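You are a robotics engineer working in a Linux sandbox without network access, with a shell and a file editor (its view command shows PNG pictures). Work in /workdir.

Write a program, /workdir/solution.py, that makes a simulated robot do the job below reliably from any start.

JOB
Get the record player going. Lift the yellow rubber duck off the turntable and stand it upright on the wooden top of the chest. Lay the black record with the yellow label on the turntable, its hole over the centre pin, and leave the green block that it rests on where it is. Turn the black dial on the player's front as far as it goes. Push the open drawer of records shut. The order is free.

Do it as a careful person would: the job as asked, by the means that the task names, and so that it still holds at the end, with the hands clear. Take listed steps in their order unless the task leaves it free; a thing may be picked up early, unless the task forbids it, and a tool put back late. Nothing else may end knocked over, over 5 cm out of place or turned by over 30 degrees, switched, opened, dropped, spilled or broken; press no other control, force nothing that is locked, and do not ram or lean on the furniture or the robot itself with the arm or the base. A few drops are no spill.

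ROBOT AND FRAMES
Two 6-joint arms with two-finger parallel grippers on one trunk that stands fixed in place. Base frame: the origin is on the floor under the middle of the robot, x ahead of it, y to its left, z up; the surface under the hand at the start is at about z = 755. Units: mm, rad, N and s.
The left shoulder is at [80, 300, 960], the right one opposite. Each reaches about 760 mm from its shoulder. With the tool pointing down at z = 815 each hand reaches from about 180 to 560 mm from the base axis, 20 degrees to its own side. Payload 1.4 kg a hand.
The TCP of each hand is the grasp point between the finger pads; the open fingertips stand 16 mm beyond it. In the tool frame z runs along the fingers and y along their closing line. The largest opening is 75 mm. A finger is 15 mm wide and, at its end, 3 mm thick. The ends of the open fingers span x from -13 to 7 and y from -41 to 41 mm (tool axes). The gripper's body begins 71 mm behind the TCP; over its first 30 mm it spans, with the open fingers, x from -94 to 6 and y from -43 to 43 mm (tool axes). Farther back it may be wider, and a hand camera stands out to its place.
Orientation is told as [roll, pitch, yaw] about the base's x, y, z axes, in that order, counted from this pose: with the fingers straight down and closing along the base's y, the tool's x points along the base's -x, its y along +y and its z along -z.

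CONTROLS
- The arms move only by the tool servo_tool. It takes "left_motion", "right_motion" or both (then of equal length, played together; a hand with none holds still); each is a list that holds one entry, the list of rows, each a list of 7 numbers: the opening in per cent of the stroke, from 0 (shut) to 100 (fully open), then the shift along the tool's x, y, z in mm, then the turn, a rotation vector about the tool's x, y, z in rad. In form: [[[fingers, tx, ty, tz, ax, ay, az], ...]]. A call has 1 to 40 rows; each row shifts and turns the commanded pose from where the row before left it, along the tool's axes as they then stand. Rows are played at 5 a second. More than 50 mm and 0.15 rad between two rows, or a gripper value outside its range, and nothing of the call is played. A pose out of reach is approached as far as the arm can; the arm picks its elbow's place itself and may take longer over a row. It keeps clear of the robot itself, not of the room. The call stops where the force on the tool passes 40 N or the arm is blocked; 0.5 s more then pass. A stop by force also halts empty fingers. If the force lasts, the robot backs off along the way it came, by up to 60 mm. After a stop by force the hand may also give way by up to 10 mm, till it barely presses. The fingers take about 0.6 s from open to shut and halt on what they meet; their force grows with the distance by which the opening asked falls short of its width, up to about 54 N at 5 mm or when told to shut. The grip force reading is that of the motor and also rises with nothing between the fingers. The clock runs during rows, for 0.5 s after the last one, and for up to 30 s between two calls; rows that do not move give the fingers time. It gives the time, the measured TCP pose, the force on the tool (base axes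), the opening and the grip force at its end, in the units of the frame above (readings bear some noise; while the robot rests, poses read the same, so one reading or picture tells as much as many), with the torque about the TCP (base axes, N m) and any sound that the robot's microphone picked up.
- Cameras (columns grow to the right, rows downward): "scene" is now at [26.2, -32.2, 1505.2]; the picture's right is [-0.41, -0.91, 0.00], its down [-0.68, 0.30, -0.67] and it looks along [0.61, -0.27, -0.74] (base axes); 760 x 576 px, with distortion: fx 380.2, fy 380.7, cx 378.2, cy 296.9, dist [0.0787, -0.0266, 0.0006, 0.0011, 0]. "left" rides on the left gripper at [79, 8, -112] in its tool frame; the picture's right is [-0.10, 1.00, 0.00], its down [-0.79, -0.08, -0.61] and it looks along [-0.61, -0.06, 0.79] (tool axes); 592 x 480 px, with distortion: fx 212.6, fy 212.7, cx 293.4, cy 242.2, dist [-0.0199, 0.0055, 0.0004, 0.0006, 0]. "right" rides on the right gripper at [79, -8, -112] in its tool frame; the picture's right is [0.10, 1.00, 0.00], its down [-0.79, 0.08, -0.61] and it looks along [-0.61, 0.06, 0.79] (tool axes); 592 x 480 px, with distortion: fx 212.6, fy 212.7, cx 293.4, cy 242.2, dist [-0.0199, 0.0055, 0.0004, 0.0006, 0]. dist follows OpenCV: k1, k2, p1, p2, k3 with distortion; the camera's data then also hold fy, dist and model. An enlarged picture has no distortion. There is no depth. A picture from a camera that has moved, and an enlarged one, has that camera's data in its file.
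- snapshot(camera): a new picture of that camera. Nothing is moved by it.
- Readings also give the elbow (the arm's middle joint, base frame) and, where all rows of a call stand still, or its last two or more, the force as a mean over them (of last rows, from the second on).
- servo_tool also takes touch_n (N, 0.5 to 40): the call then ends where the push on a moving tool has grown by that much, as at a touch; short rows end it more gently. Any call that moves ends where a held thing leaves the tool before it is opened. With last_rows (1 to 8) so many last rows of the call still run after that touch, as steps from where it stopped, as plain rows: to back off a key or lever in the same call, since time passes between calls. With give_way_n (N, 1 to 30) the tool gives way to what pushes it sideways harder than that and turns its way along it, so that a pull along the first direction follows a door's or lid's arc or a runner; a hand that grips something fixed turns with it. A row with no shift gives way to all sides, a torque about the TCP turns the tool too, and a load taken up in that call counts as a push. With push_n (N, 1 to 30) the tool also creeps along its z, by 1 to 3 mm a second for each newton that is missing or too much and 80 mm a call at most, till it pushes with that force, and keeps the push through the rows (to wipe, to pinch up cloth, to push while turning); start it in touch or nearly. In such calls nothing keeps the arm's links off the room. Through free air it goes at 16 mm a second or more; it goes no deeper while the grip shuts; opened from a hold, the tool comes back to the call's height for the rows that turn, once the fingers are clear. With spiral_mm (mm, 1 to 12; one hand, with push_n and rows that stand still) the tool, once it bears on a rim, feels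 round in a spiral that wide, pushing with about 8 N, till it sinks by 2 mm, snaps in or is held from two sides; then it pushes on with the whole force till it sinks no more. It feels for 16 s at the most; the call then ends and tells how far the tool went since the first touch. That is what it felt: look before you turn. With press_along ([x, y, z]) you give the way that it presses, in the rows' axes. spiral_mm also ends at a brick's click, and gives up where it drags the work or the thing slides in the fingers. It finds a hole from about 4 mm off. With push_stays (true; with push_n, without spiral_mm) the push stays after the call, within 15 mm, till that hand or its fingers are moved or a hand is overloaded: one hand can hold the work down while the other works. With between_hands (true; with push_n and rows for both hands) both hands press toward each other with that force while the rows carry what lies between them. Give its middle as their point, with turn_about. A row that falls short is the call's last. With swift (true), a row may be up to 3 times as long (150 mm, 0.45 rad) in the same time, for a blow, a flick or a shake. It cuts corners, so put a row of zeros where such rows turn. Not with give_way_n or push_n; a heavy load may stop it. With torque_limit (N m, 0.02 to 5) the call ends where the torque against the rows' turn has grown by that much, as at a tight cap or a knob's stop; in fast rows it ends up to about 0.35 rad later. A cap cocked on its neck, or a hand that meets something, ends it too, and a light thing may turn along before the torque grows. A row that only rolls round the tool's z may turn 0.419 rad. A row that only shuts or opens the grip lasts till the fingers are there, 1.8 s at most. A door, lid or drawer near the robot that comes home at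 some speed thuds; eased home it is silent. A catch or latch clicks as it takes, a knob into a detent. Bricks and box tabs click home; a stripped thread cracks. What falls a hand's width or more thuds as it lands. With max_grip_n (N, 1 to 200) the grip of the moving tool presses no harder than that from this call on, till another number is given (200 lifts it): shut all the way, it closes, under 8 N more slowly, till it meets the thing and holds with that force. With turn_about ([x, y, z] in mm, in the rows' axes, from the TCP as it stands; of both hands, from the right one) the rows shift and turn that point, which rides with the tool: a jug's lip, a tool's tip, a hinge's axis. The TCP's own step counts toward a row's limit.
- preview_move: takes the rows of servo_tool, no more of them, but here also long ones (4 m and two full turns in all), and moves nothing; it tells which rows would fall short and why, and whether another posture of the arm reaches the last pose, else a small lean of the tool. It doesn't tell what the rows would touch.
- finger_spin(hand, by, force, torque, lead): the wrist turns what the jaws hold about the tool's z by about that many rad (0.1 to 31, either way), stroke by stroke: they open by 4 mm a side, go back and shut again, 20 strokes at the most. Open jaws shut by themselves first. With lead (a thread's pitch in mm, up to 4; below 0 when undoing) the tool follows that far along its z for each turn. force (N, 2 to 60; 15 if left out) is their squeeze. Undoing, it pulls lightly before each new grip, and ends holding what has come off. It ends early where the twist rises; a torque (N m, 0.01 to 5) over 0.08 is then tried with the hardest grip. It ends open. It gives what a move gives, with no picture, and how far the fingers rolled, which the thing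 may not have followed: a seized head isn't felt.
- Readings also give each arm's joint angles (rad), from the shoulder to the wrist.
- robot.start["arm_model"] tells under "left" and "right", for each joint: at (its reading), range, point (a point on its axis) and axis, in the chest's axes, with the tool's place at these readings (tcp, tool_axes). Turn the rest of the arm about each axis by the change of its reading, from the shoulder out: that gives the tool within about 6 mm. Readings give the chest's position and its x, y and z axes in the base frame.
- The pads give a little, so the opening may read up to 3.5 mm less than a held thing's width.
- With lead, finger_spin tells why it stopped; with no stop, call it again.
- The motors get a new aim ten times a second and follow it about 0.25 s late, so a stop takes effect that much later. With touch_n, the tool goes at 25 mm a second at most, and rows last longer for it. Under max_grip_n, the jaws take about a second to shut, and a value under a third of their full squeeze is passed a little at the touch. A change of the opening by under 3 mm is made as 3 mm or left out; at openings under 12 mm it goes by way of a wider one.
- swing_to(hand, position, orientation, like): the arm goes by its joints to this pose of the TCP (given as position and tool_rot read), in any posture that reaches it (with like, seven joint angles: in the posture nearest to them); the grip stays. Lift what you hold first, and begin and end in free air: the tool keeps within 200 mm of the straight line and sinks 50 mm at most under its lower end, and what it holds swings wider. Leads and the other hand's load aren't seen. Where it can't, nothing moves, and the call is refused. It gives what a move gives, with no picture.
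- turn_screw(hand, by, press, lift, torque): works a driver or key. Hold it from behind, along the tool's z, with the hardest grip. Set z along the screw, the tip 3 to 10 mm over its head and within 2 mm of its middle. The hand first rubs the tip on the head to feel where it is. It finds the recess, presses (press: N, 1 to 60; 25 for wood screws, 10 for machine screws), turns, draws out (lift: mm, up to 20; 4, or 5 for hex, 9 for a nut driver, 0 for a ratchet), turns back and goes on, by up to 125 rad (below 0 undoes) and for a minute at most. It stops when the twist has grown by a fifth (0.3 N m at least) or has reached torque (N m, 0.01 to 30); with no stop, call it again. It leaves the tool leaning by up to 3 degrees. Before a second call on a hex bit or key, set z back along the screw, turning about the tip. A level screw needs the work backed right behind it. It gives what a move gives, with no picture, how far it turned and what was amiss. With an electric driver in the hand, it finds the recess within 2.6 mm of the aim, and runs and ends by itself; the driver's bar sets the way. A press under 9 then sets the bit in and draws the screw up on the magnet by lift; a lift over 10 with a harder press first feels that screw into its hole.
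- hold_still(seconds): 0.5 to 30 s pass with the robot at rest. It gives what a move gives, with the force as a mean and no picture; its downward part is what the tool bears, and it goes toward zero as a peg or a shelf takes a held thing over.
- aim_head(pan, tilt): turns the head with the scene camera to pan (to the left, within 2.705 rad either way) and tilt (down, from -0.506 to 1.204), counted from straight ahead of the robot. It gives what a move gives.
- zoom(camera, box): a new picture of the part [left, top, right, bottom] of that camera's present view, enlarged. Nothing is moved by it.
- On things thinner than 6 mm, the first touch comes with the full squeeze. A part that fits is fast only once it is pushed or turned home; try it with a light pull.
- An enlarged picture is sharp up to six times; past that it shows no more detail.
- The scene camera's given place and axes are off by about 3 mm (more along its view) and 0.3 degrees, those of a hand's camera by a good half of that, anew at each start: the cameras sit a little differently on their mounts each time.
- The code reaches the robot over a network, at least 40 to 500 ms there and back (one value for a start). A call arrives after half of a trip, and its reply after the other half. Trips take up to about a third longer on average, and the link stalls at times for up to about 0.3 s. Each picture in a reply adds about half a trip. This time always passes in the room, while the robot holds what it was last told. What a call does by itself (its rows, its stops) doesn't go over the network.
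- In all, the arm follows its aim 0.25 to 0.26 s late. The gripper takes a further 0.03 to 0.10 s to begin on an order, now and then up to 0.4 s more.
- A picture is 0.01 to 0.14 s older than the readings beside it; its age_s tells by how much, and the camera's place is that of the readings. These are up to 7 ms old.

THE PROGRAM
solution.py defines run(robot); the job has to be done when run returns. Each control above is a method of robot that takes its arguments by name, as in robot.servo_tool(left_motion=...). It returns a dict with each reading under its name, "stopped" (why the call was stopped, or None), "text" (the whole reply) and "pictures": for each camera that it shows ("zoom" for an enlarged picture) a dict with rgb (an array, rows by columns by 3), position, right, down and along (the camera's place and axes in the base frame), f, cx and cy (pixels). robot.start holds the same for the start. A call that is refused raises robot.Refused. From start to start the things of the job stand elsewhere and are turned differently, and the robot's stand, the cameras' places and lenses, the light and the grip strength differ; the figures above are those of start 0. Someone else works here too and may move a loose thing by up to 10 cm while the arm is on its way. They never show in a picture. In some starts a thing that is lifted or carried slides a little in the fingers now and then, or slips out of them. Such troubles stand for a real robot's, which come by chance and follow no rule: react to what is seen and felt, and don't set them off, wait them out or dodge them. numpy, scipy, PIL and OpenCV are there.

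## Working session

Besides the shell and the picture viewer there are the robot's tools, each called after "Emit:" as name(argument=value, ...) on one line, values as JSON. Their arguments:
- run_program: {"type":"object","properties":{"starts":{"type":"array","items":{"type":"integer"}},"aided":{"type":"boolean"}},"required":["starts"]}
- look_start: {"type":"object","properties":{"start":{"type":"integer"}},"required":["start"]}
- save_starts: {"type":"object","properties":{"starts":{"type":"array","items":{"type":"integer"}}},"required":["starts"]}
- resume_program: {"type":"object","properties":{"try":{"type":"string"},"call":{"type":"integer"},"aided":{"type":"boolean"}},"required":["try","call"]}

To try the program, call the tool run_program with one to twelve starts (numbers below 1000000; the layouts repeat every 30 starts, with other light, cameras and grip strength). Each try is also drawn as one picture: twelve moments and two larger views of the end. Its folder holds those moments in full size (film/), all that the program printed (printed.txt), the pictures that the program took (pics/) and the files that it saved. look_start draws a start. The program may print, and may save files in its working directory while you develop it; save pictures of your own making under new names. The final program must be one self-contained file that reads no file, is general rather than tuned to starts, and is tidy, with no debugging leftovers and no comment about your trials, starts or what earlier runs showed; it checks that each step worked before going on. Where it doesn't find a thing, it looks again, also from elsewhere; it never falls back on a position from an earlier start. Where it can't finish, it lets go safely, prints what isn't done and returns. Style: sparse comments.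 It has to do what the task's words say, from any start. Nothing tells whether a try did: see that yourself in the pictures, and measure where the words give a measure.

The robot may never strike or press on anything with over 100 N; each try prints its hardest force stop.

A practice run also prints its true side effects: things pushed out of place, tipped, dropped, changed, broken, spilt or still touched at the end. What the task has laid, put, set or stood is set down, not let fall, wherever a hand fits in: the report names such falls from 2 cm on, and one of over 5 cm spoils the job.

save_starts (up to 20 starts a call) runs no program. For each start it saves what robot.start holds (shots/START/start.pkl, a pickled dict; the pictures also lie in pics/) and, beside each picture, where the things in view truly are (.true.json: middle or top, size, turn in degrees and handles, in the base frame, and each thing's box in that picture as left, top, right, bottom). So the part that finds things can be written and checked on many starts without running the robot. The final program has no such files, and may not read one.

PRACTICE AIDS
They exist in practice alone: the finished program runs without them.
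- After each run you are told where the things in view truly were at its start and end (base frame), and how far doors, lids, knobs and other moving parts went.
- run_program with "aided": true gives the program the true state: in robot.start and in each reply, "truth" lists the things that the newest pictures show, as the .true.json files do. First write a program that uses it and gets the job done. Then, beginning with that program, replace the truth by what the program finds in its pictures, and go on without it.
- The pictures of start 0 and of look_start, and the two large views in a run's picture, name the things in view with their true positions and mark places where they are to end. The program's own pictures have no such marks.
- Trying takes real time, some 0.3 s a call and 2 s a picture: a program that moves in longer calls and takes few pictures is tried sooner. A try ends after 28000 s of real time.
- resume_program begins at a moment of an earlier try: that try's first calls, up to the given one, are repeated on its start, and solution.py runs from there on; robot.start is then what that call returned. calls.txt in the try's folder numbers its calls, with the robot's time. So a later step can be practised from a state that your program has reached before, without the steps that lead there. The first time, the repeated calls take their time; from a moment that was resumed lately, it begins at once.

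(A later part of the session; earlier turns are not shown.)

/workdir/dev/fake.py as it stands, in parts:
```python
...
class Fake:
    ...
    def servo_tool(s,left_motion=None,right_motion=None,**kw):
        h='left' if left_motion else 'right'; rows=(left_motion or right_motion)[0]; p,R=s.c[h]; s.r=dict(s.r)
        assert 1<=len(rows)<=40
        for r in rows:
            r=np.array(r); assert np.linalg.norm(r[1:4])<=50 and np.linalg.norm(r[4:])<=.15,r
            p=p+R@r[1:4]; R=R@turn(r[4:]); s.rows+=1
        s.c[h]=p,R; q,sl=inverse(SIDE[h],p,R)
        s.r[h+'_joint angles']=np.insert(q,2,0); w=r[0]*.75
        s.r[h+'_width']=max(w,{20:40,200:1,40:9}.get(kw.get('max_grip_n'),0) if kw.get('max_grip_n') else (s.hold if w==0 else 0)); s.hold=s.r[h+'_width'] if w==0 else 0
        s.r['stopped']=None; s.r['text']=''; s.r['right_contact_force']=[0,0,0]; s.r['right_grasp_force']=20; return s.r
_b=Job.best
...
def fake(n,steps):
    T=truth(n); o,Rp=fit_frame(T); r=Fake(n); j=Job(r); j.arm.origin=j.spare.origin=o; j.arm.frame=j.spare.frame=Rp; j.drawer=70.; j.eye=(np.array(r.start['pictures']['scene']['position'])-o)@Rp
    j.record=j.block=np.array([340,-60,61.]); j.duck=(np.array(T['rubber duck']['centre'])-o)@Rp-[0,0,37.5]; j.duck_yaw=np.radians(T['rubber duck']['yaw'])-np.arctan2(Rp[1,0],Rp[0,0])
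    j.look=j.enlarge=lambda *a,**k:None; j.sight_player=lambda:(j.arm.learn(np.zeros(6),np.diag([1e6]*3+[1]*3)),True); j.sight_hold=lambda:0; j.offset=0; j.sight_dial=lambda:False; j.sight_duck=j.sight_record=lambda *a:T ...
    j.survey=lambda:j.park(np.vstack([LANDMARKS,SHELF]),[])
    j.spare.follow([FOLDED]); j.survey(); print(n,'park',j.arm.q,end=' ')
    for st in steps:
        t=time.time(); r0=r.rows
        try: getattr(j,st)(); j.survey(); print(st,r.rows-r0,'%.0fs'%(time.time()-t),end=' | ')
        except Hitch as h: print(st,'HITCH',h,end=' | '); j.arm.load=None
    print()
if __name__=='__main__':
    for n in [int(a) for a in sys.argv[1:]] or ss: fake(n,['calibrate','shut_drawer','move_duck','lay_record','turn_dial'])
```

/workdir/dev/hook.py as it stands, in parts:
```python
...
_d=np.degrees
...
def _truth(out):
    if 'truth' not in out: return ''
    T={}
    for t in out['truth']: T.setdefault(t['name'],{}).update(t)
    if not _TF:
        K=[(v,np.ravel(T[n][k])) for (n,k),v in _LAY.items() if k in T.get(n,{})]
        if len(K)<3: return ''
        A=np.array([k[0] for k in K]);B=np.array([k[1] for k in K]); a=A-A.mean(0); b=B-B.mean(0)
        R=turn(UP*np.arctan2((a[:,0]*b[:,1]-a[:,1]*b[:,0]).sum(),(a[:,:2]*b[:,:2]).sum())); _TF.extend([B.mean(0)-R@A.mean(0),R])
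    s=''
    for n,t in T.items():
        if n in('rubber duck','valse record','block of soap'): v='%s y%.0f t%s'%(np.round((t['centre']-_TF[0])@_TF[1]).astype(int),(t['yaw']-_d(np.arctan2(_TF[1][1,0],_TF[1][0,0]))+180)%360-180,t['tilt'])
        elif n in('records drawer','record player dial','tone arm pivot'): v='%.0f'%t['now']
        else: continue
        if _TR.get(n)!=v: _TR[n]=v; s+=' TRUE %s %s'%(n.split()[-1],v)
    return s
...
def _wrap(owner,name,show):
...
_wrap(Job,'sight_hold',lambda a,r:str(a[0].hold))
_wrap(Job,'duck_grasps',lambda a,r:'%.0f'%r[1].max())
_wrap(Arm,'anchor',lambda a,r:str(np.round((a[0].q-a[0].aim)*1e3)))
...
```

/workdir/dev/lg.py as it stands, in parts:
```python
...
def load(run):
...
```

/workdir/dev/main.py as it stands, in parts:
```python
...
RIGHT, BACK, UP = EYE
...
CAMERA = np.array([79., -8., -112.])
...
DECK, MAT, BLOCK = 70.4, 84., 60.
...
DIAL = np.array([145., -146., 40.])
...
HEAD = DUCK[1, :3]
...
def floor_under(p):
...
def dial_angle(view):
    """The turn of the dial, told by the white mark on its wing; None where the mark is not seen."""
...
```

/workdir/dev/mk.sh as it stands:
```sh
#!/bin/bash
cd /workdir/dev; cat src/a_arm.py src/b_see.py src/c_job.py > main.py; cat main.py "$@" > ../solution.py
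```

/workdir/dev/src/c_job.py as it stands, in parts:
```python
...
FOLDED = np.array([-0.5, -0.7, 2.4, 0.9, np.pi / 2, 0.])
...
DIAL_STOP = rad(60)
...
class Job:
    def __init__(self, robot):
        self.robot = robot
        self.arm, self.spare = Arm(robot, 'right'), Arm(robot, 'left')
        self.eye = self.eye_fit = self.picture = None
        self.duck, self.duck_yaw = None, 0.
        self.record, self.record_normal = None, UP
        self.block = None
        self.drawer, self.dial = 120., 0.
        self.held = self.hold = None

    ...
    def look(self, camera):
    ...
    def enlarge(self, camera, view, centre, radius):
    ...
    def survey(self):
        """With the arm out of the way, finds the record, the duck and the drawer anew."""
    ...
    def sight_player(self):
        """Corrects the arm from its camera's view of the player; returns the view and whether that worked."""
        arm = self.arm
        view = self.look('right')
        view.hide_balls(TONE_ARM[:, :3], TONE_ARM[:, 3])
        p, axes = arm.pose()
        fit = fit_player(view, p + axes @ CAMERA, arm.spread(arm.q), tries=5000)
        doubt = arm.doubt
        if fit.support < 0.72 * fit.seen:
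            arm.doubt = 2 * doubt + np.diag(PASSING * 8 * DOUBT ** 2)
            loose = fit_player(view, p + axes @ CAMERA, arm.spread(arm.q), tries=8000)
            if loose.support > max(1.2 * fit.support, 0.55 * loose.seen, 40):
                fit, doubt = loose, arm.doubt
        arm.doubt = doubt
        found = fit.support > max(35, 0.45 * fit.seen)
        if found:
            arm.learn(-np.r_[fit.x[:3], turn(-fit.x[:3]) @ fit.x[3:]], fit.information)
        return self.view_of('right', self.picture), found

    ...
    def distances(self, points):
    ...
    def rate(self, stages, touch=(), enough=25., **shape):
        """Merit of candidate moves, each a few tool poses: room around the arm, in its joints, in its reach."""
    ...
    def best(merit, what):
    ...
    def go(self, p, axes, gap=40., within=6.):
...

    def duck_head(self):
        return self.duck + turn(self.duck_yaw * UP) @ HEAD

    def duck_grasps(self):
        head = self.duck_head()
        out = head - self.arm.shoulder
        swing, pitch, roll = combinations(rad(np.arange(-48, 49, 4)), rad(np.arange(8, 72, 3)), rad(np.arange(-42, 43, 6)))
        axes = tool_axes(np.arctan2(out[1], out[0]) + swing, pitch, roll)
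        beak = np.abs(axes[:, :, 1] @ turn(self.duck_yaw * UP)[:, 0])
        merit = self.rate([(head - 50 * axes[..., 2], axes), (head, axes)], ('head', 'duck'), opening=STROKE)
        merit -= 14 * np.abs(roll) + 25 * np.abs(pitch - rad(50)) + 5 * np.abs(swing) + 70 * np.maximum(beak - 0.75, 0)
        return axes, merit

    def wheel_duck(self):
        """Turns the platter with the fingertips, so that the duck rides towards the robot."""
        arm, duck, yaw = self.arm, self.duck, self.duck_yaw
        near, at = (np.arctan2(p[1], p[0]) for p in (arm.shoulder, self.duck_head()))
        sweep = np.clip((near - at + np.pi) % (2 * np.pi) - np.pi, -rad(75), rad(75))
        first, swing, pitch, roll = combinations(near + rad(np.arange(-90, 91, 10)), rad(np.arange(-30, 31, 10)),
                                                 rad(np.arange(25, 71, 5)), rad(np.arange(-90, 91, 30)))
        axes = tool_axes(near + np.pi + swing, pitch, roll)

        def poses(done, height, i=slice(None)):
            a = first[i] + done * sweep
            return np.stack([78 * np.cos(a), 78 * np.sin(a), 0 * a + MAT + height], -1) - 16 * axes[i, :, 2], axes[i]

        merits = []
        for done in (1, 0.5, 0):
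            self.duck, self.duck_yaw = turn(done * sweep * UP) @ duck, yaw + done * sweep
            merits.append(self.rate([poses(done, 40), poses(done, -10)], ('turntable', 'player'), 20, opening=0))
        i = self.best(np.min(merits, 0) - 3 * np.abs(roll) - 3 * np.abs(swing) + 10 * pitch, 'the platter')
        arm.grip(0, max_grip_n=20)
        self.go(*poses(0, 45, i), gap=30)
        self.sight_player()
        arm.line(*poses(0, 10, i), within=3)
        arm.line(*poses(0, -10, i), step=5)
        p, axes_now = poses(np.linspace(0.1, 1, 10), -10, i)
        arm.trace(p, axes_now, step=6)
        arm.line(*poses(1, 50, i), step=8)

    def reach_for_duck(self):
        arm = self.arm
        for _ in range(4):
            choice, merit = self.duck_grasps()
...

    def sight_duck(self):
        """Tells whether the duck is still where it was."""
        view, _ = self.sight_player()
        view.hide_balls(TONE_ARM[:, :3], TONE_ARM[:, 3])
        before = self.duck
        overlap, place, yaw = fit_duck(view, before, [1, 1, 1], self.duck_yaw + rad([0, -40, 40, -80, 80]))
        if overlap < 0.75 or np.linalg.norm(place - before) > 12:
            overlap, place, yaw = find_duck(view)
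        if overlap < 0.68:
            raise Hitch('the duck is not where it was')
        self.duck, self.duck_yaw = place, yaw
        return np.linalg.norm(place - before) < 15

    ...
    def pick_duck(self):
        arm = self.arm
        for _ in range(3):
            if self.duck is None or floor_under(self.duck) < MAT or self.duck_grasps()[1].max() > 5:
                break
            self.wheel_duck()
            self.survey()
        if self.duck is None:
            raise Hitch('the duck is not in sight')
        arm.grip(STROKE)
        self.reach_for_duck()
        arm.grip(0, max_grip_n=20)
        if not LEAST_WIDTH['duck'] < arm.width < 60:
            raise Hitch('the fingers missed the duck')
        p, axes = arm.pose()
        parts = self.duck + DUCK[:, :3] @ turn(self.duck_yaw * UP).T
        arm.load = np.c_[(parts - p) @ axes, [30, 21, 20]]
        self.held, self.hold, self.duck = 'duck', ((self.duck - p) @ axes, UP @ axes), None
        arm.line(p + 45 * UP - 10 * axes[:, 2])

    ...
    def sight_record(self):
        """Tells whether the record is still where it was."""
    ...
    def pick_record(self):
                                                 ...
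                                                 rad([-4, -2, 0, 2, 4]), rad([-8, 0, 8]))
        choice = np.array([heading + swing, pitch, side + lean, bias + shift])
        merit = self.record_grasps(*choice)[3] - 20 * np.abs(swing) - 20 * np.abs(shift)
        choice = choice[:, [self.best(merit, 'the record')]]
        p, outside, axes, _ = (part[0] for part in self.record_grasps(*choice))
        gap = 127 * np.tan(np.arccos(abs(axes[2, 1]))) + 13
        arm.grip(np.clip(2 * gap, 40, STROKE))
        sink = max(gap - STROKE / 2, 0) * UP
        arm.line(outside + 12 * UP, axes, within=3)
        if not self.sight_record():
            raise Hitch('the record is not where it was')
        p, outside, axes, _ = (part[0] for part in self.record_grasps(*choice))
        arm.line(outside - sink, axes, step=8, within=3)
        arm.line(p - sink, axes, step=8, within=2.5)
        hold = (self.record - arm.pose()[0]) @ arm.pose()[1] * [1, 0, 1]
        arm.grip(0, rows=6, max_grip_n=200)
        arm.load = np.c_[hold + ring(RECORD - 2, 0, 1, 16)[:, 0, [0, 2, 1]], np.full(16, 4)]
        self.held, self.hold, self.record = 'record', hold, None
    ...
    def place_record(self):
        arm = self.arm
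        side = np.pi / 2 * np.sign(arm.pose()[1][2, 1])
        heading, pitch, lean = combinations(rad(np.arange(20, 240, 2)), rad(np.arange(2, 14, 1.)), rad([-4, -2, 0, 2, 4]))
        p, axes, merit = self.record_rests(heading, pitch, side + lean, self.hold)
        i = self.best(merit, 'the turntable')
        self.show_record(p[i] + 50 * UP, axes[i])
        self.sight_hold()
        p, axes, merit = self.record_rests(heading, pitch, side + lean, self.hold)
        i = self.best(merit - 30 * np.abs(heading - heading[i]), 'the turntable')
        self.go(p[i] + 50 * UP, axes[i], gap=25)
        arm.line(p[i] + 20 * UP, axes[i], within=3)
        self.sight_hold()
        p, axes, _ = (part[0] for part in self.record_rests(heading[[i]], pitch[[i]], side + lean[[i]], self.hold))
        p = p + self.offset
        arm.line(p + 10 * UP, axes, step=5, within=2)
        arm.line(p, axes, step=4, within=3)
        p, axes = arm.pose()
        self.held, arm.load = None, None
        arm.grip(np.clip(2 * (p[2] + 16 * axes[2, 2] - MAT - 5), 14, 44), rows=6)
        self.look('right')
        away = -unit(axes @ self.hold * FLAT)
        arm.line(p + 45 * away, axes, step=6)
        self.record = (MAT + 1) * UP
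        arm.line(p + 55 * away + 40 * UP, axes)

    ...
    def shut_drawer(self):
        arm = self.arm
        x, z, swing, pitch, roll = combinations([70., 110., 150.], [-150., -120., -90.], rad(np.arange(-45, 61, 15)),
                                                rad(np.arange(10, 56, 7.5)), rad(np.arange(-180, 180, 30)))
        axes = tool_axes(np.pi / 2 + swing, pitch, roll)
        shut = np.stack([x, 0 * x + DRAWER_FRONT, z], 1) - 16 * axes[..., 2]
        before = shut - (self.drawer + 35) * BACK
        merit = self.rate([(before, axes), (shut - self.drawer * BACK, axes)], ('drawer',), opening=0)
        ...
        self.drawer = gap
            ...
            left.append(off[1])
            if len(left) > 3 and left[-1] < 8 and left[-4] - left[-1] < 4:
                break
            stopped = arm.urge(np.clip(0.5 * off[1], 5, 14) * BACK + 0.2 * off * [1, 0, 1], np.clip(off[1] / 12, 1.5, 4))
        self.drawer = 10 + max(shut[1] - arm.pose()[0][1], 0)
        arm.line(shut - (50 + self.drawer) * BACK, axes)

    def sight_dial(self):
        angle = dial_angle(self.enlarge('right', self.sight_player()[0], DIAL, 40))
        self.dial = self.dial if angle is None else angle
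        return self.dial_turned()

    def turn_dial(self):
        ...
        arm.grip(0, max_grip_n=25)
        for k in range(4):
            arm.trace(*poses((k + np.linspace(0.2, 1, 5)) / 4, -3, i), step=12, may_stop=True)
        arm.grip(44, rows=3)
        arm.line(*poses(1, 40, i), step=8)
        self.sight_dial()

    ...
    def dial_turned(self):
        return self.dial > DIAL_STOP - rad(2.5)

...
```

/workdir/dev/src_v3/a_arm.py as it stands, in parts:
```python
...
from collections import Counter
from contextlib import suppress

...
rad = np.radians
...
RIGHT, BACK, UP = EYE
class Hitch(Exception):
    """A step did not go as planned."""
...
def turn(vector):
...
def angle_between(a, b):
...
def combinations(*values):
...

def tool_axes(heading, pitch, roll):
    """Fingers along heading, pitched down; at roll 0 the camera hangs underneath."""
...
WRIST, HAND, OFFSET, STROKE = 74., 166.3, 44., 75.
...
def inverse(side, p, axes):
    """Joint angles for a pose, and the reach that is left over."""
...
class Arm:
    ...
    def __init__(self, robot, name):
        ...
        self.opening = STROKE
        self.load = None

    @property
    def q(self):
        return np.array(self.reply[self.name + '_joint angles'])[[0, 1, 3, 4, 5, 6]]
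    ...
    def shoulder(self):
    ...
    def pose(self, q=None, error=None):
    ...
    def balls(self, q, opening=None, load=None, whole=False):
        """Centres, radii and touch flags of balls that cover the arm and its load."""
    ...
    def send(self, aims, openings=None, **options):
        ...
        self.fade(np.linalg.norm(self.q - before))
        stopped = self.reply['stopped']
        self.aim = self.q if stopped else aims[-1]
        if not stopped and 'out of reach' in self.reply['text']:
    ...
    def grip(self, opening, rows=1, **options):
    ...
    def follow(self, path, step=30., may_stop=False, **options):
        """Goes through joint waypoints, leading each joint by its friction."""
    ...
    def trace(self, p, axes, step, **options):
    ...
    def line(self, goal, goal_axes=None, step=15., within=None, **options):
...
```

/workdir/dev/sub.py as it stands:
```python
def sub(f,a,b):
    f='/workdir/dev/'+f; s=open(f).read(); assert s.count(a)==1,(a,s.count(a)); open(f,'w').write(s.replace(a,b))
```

View /workdir/shots/17/pics/000_scene.png

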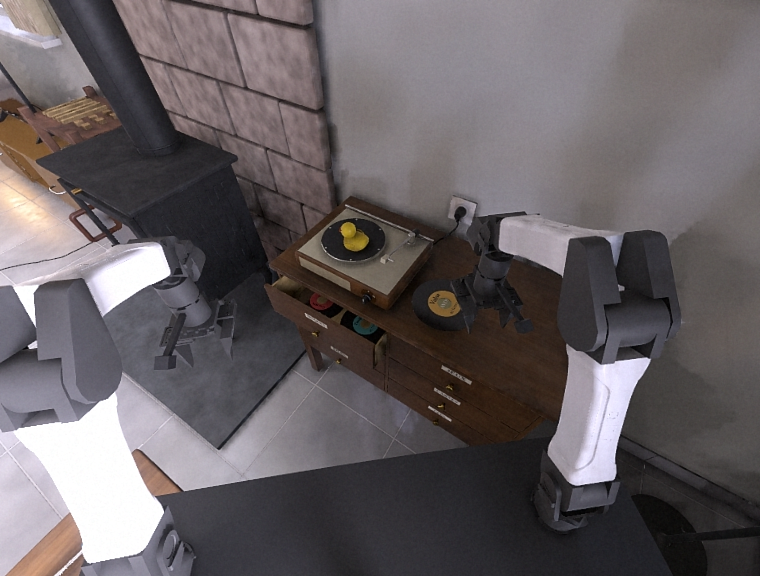

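```bash
cd /workdir/dev; cat > ed2.py <<'E'
from sub import sub
f='src/c_job.py'
s=open(f).read()
a=s.index("    def duck_head(self):"); b=s.index("    def sight_duck(self):")
s=s[:a]+'''    def duck_grasps(self):
        """Poses that pinch the duck's head; at the end of its reach the hand stays a little short of the middle."""
        facing = turn(self.duck_yaw * UP)
        head = self.duck + facing @ HEAD
        out = head - self.arm.shoulder
        swing, pitch, roll, short = combinations(sweep_of(-48, 48, 4), sweep_of(8, 71, 3), sweep_of(-42, 42, 6),
                                                 [0, 4, 8] if np.hypot(*out[:2]) > 700 else [0])
        axes = tool_axes(np.arctan2(out[1], out[0]) + swing, pitch, roll)
        p = head - short[:, None] * axes[..., 2]
        beak = np.maximum(np.abs(axes[..., 1] @ facing[:, 0]) - 0.75, 0)
        merit = self.rate([(p - 45 * axes[..., 2] + 15 * UP, axes), (p, axes)], ('head', 'duck'), opening=STROKE)
        merit -= 14 * np.abs(roll) + 25 * np.abs(pitch - rad(50)) + 5 * np.abs(swing) + 70 * beak + 1.5 * short
        return p, axes, merit

    @contextmanager
    def supposing(self, **facts):
        known = {name: getattr(self, name) for name in facts}
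        vars(self).update(facts)
        yield
        vars(self).update(known)

    def platter_turned(self, angle):
        return self.supposing(duck=turn(angle * UP) @ self.duck, duck_yaw=self.duck_yaw + angle)

    def helpful_turn(self):
        """The turn of the platter that would bring the duck within easy reach; 0 if none is needed or helps."""
        now = max(self.duck_grasps()[2].max(), -200)
        if now > 10 or floor_under(self.duck) < MAT:
            return 0.
        angles, merits = sweep_of(-180, 165, 15), []
        for angle in angles:
            with self.platter_turned(angle):
                merits.append(self.duck_grasps()[2].max())
        merits = np.clip(merits, -200, 20)
        merits = (2 * merits + np.roll(merits, 1) + np.roll(merits, -1)) / 4 - 4 * np.abs(angles)
        return angles[merits.argmax()] if merits.max() > now + 5 else 0.

    def wheel_duck(self, angle):
        """Turns the platter with the fingertips, so that the duck rides towards the robot."""
        arm = self.arm
        near = np.arctan2(arm.shoulder[1], arm.shoulder[0])
        sweep, first, swing, pitch, roll = combinations(
            np.unique(np.clip(angle, -rad([40, 75]), rad([40, 75]))), near + sweep_of(-90, 90, 10),
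            sweep_of(-30, 30, 10), sweep_of(20, 70, 5), sweep_of(-90, 90, 30))
        axes = tool_axes(near + np.pi + swing, pitch, roll)

        def poses(done, height, i=slice(None)):
            a = first[i] + done * sweep[i]
            return np.stack([80 * np.cos(a), 80 * np.sin(a), 0 * a + MAT + height], -1) - 16 * axes[i, :, 2], axes[i]

        merits = []
        for done, heights in ((0, (45, 20, -3)), (0.33, (-3,)), (0.67, (-3,)), (1, (-3, 20, 45))):
            with self.platter_turned(done * np.clip(angle, -rad(75), rad(75))):
                merits.append(self.rate([poses(done, h) for h in heights], ('turntable', 'player'), 20, opening=0))
        merit = np.min(merits, 0) - 3 * np.abs(roll) - 3 * np.abs(swing) + 10 * pitch + 10 * np.abs(sweep)
        i = self.best(merit, 'the platter')
        arm.grip(0, max_grip_n=20)
        self.go(*poses(0, 45, i), gap=30)
        self.sight_player()
        arm.line(*poses(0, 10, i), within=3)
        arm.line(*poses(0, -10, i), step=5)
        arm.trace(*poses(np.linspace(0.1, 1, 10), -10, i), step=6)
        self.duck, self.duck_yaw = turn(sweep[i] * UP) @ self.duck, self.duck_yaw + sweep[i]
        arm.line(*poses(1, 45, i), step=8)

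    def reach_for_duck(self):
        arm = self.arm
        for _ in range(4):
            p, axes, merit = self.duck_grasps()
            i = self.best(merit, 'the duck')
            self.go(p[i] - 75 * axes[i, :, 2] + 35 * UP, axes[i])
            if not self.sight_duck():
                continue
            p, axes, merit = self.duck_grasps()
            i = self.best(merit - 40 * angle_between(arm.pose()[1], axes), 'the duck')
            seen_at = self.duck
            arm.line(p[i] - 45 * axes[i, :, 2] + 15 * UP, axes[i], within=3)
            if self.sight_duck():
                return arm.line(p[i] + self.duck - seen_at, axes[i], step=10, within=3)
        raise Hitch('the duck does not stay in its place')

'''+s[b:]
open(f,'w').write(s)
sub(f,"""        for _ in range(3):
            if self.duck is None or floor_under(self.duck) < MAT or self.duck_grasps()[1].max() > 5:
                break
            self.wheel_duck()
""","""        for _ in range(5):
            if self.duck is None or not (angle := self.helpful_turn()):
                break
            self.wheel_duck(angle)
""")
sub('src/a_arm.py',"from contextlib import suppress","from contextlib import contextmanager, suppress")
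sub('src/a_arm.py',"def tool_axes(","def sweep_of(first, last, step):\n    return rad(np.arange(first, last + step / 2, step))\n\n\ndef tool_axes(")
E
python ed2.py; ./mk.sh hook.py
python - <<'E'
from sub import sub
sub('fake.py',"            p=p+R@r[1:4]; R=R@turn(r[4:]); s.rows+=1\n","""            p=p+R@r[1:4]; R=R@turn(r[4:]); s.rows+=1
            if s.job and h=='right':
                C,Rr,T=s.job.arm.balls(inverse(-1,p,R)[0],opening=max(r[0]*.75,s.hold))
                for k,dd in s.job.distances(C).items(): s.worst[k]=min(s.worst.get(k,99),(dd-Rr+1000*(T&(k in('chest','drawer','player','turntable','dial','head','duck','record','block')))).min())
""")
sub('fake.py',"j.spare.follow([FOLDED]); j.survey(); print(n,'park',j.arm.q,end=' ')","j.spare.follow([FOLDED]); j.survey(); print(n,end=' '); r.job=j")
sub('fake.py',"t=time.time(); r0=r.rows","t=time.time(); r0=r.rows; r.worst={}")
sub('fake.py',"print(st,r.rows-r0,'%.0fs'%(time.time()-t),end=' | ')","print(st[-4:],'%.0fs'%(time.time()-t),*['%s:%.0f'%(k[:4],v) for k,v in r.worst.items() if v<12],end=' | ')")
sub('fake.py',"    for n in [int(a) for a in sys.argv[1:]] or ss: fake(n,['calibrate','shut_drawer','move_duck','lay_record','turn_dial'])","    for n in [int(a) for a in sys.argv[1:] if a.isdigit()] or ss: fake(n,[a for a in sys.argv[1:] if not a.isdigit()] or ['calibrate','shut_drawer','move_duck','lay_record','turn_dial'])")
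E
(python fake.py 0 1 2 3 4 5 6 7 8 9 10 11 12 13 > f1.txt 2>&1 &  python fake.py 14 15 16 17 18 20 21 22 23 24 25 26 27 28 29 > f2.txt 2>&1; wait); cat f1.txt f2.txt
```

```text
Still running in the background as job /tmp/bash_jobs.1000/eac4462cf3bb (pid 2969).
```

```bash
cd /workdir/dev; cat f1.txt f2.txt | sed 's/rate [0-9]*s //'
```

```text
0 | [55]awer 2s ches:-77 draw:-87 play:-23 dial:5 | [27][30][-4][-4][21]duck 38s play:-10 tone:3 duck:8 | [31][19][13][28][13]cord 11s play:5 tone:9 | [27][27]dial 5s | 
1 | [48]awer 2s ches:-93 draw:-92 play:0 dial:-4 | [1][0][24]duck 31s tone:12 duck:4 | [24][14][12][31][12]cord 11s play:6 tone:8 | [12][12]dial 3s ches:9 play:11 | 
2 | [58]awer 2s ches:-72 draw:-93 knob:-2 play:-4 | [33][32][33]duck 10s | [2][-1][13][16][13]cord 9s play:6 turn:10 robo:12 | [18][18]dial 3s | 
3 | [48]awer 2s ches:-78 draw:-77 play:-29 dial:-7 | [-7][-7][13]duck 22s tone:8 duck:9 | [23][16][11][31][11]cord 11s play:2 tone:4 | [9][9]dial 3s ches:8 | 
4 | [50]awer 2s ches:-78 draw:-77 play:-29 dial:6 | [20][20][33]duck 5s | [25][14][13][30][13]cord 11s play:5 tone:8 | [24][24]dial 4s ches:11 | 
5 | [55]awer 2s ches:-69 draw:-87 knob:-3 play:-31 turn:3 | [28][28][34]duck 7s | [26][16][12][20][12]cord 12s play:5 tone:8 | [22][22]dial 3s | 
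6 | [50]awer 2s ches:-78 draw:-77 play:-29 dial:6 | [30][23][22][29]duck 28s play:-8 tone:7 | [26][14][14][31][14]cord 11s play:6 | [27][27]dial 4s | 
7 | [49]awer 2s ches:-78 draw:-77 play:-29 dial:7 | [14][14][29]duck 5s | [26][15][13][30][13]cord 11s play:6 tone:7 | [15][15]dial 3s ches:10 | 
8 | [52]awer 2s ches:-71 draw:-66 play:-38 dial:9 | [33][13][13][29]duck 40s play:5 turn:2 dial:9 | [26][14][14][33][14]cord 11s play:6 | [25][25]dial 4s | 
9 | [54]awer 2s ches:-70 draw:-74 play:-39 | [43][40][34][22][22][29]duck 89s play:-7 tone:9 duck:12 | [27][14][14][35][14]cord 11s play:6 | [26][26]dial 4s | 
10 | [30]awer 4s ches:-92 draw:-85 knob:-10 play:-64 turn:6 dial:9 | [24][24][23]duck 5s | [34][22][14][32][14]cord 13s play:7 | [19][19]dial 4s | 
11 | [45]awer 2s ches:-78 draw:-77 play:-28 dial:-13 | [13][13][34]duck 5s duck:7 | [13][5][11][35][11]cord 10s play:4 turn:12 tone:7 | [-7][-7]dial 1s ches:10 | 
12 | [52]awer 2s ches:-70 draw:-66 play:-39 dial:8 | [36][36][15][14][33]duck 58s play:1 | [27][15][14][33][14]cord 10s play:6 | [26][26]dial 3s | 
13 | [52]awer 2s ches:-71 draw:-66 play:-39 dial:8 | [39][33][9][9][22]duck 107s play:-8 tone:7 head:12 | [27][14][14][33][14]cord 10s play:6 | [26][26]dial 4s | 
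14 | [54]awer 2s ches:-71 draw:-74 play:-38 | [17][17][28]duck 9s | [23][11][14][34][14]cord 12s play:6 | [26][26]dial 4s | 
15 | [58]awer 2s ches:-71 draw:-91 knob:-14 play:-18 | [32][31][33]duck 9s | [6][-2][14][17][14]cord 9s play:6 | [18][18]dial 3s | 
16 | [50]awer 2s ches:-75 draw:-89 knob:-5 | [14][14][22]duck 5s duck:10 | [25][12][14][34][14]cord 12s play:6 | [24][24]dial 4s | 
17 | [50]awer 2s ches:-70 draw:-67 play:-39 dial:-13 | [-22][-22][17]duck 9s play:7 tone:6 duck:9 | [25][17][11][29][11]cord 10s play:3 tone:4 | [25][25]dial 4s ches:11 | 
18 | [58]awer 2s ches:-72 draw:-92 knob:-14 play:-2 | [32][31][33]duck 10s | [-10][-11][9][15][9]cord 9s play:8 turn:7 robo:9 reco:10 | [16][16]dial 4s | 
20 | [54]awer 2s ches:-70 draw:-74 play:-39 | [23][23][33]duck 5s | [28][15][14][35][14]cord 11s play:6 | [26][26]dial 6s | 
21 | [58]awer 2s ches:-72 draw:-92 knob:-12 play:-18 | [35][35][34]duck 8s | [15][6][13][19][13]cord 10s play:6 tone:9 | [21][21]dial 4s | 
22 | [50]awer 3s ches:-78 draw:-77 play:-29 dial:6 | [5][5][23]duck 23s tone:8 | [26][14][12][30][12]cord 12s play:4 tone:9 | [20][20]dial 3s ches:10 | 
23 | [51]awer 2s ches:-71 draw:-66 play:-38 dial:9 | [22][21][28]duck 6s | [25][12][14][34][14]cord 11s play:7 | [24][24]dial 4s | 
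24 | [54]awer 2s ches:-62 draw:-76 play:-20 | [25][25][33]duck 5s | [25][13][14][34][14]cord 12s play:6 | [24][24]dial 4s | 
25 | [52]awer 2s ches:-62 draw:-76 play:-19 | [18][18][34]duck 5s | [27][14][14][35][14]cord 11s play:6 | [26][26]dial 4s | 
26 | [54]awer 2s ches:-70 draw:-74 play:-38 | [13][12][33]duck 5s | [25][12][14][34][14]cord 12s play:6 | [24][24]dial 4s | 
27 | [58]awer 2s ches:-73 draw:-92 knob:-13 play:-18 | [35][35][34]duck 8s | [20][8][13][21][13]cord 10s play:4 tone:11 | [21][21]dial 3s | 
28 | [50]awer 2s ches:-78 draw:-77 play:-29 dial:7 | [34][22][23][20][20][23]duck 101s play:-8 turn:9 dial:9 tone:-1 | [24][13][14][31][14]cord 11s play:6 | [21][21]dial 3s ches:10 | 
29 | [58]awer 2s ches:-69 draw:-92 knob:-10 play:-16 dial:11 | [35][35][34]duck 10s | [15][7][13][18][13]cord 9s play:4 tone:11 | [16][16]dial 3s | 
```

```bash
cd /workdir/dev; cat > ed3.py <<'E'
from sub import sub
f='src/c_job.py'
sub(f,"""        arm.line(outside + 12 * UP, axes, within=3)
        if not self.sight_record():""","""        rise = np.clip(self.record[2] + 35 - (outside + axes @ CAMERA)[2], 12, 45)
        arm.line(outside + rise * UP, axes, within=3)
        if not self.sight_record():""")
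sub(f,"""            if len(left) > 3 and left[-1] < 8 and left[-4] - left[-1] < 4:
                break
""","""            if left[-1] < -18 or len(left) > 3 and left[-1] < 8 and left[-4] - left[-1] < 4:
                break
""")
sub(f,"""        arm.line(shut - (50 + self.drawer) * BACK, axes)""","""        arm.line(shut - (35 + self.drawer) * BACK + 15 * UP, axes, may_stop=True)""")
sub(f,"""        angle = dial_angle(self.enlarge('right', self.sight_player()[0], DIAL, 40))
        self.dial = self.dial if angle is None else angle
        return self.dial_turned()""","""        angle = dial_angle(self.enlarge('right', self.sight_player()[0], DIAL, 40))
        self.dial = self.dial if angle is None else angle
        return self.dial_turned()""")
sub(f,"""        for k in range(4):
            arm.trace(*poses((k + np.linspace(0.2, 1, 5)) / 4, -3, i), step=12, may_stop=True)
        arm.grip(44, rows=3)
""","""        if arm.width < 4:
            raise Hitch('the fingers missed the dial')
        arm.trace(*poses(np.linspace(0.05, 1, 20), -3, i), step=12, may_stop=True)
        self.dial_clicked |= 'click' in arm.reply['text']
        self.dial = min(self.dial + sweep[i], DIAL_STOP - rad(5))
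        arm.grip(44, rows=3)
""")
sub(f,"""        return self.dial > DIAL_STOP - rad(2.5)""","""        return self.dial > DIAL_STOP - rad(10 if self.dial_clicked else 0)""")
sub(f,"self.drawer, self.dial = 120., 0.","self.drawer, self.dial, self.dial_clicked = 120., 0., False")
sub(f,"""        p = p + self.offset
""","")
sub(f,"""        self.look('right')
        away""","""        away""")
sub('hook.py',"_wrap(Job,'duck_grasps',lambda a,r:'%.0f'%r[1].max())","_wrap(Job,'helpful_turn',lambda a,r:'%.0f'%_d(r))")
sub('hook.py',"'tone arm pivot'): v=","'tone arm pivot','tone arm'): v=")
E
python ed3.py; ./mk.sh hook.py; grep -h "click" ../runs/012_start30/calls.txt | head -3; python - <<'E'
import sys; sys.path.insert(0,'/workdir/dev')
from lg import *
st,L=load('30')
for l in L:
    if 'click' in l[2].get('text',''): print(repr(l[2]['text'][:1500])); print([k for k in l[2]])
E
```

```text
"time_s: 259.6\nleft_position: [224.3, 389.3, 961.5]\nleft_tool_rot: [0.007, -0.541, 0.495]\nleft_contact_force: [1.6, -1.1, 1.8]\nleft_torque: [-0.02, 0.07, -0.03]\nleft_width: 75.0\nleft_grasp_force: 0.0\nleft_joint angles: [-0.49, -0.698, 0.0, 2.398, 0.901, 1.58, 0.005]\nleft_elbow: [-72.0, 230.0, 1161.9]\nright_position: [597.8, -84.6, 781.3]\nright_tool_rot: [1.464, -0.285, -1.981]\nright_contact_force: [-1.8, 2.3, 3.2]\nright_torque: [-0.29, 0.58, -0.29]\nright_width: 25.6\nright_grasp_force: 27.3\nright_joint angles: [0.586, 1.21, 0.0, 1.737, -1.18, 2.588, 1.45]\nright_elbow: [281.9, -151.9, 1053.0]\nright joints allow a turn about the tool's z of: [0.524, -3.491]\nchest position: [0.2, 0.1, 959.8]\nchest axes: [[1.0, 0.0, 0.0001], [0.0, 1.0, 0.0], [-0.0001, 0.0, 1.0]]\nhead pan, tilt: [-0.288, 1.031]\nheard: click"
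['stopped', 'text', 'time_s', 'left_position', 'left_tool_rot', 'left_contact_force', 'left_torque', 'left_width', 'left_grasp_force', 'left_joint angles', 'left_elbow', 'right_position', 'right_tool_rot', 'right_contact_force', 'right_torque', 'right_width', 'right_grasp_force', 'right_joint angles', 'right_elbow', "right joints allow a turn about the tool's z of", 'chest position', 'chest axes', 'head pan, tilt', 'heard', 'truth', 'pictures']
```

```bash
cd /workdir/dev; cat > ed4.py <<'E'
from sub import sub
f='src/c_job.py'
sub(f,"""        arm.trace(*poses(np.linspace(0.05, 1, 20), -3, i), step=12, may_stop=True)
        self.dial_clicked |= 'click' in arm.reply['text']
        self.dial = min(self.dial + sweep[i], DIAL_STOP - rad(5))
""","""        arm.heard = ''
        arm.trace(*poses(np.linspace(0.05, 1, 20), -3, i), step=12, may_stop=True)
        self.dial_home |= 'click' in arm.heard or need < rad(24)
        self.dial = DIAL_STOP if self.dial_home else self.dial + sweep[i] / 2
""")
sub(f,"""        return self.dial > DIAL_STOP - rad(10 if self.dial_clicked else 0)""","""        return self.dial_home and self.dial > DIAL_STOP - rad(9)""")
sub(f,"self.dial_clicked","self.dial_home")
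sub('src/a_arm.py',"""        self.load = None

    @property""","""        self.load = None
        self.heard = ''

    @property""")
sub('src/a_arm.py',"""        stopped = self.reply['stopped']
""","""        self.heard += str(self.reply.get('heard', ''))
        stopped = self.reply['stopped']
""")
E
python ed4.py; ./mk.sh hook.py; python fake.py 4 turn_dial
```

```text
4 [24][24]turn_dial HITCH the fingers missed the dial | 
```

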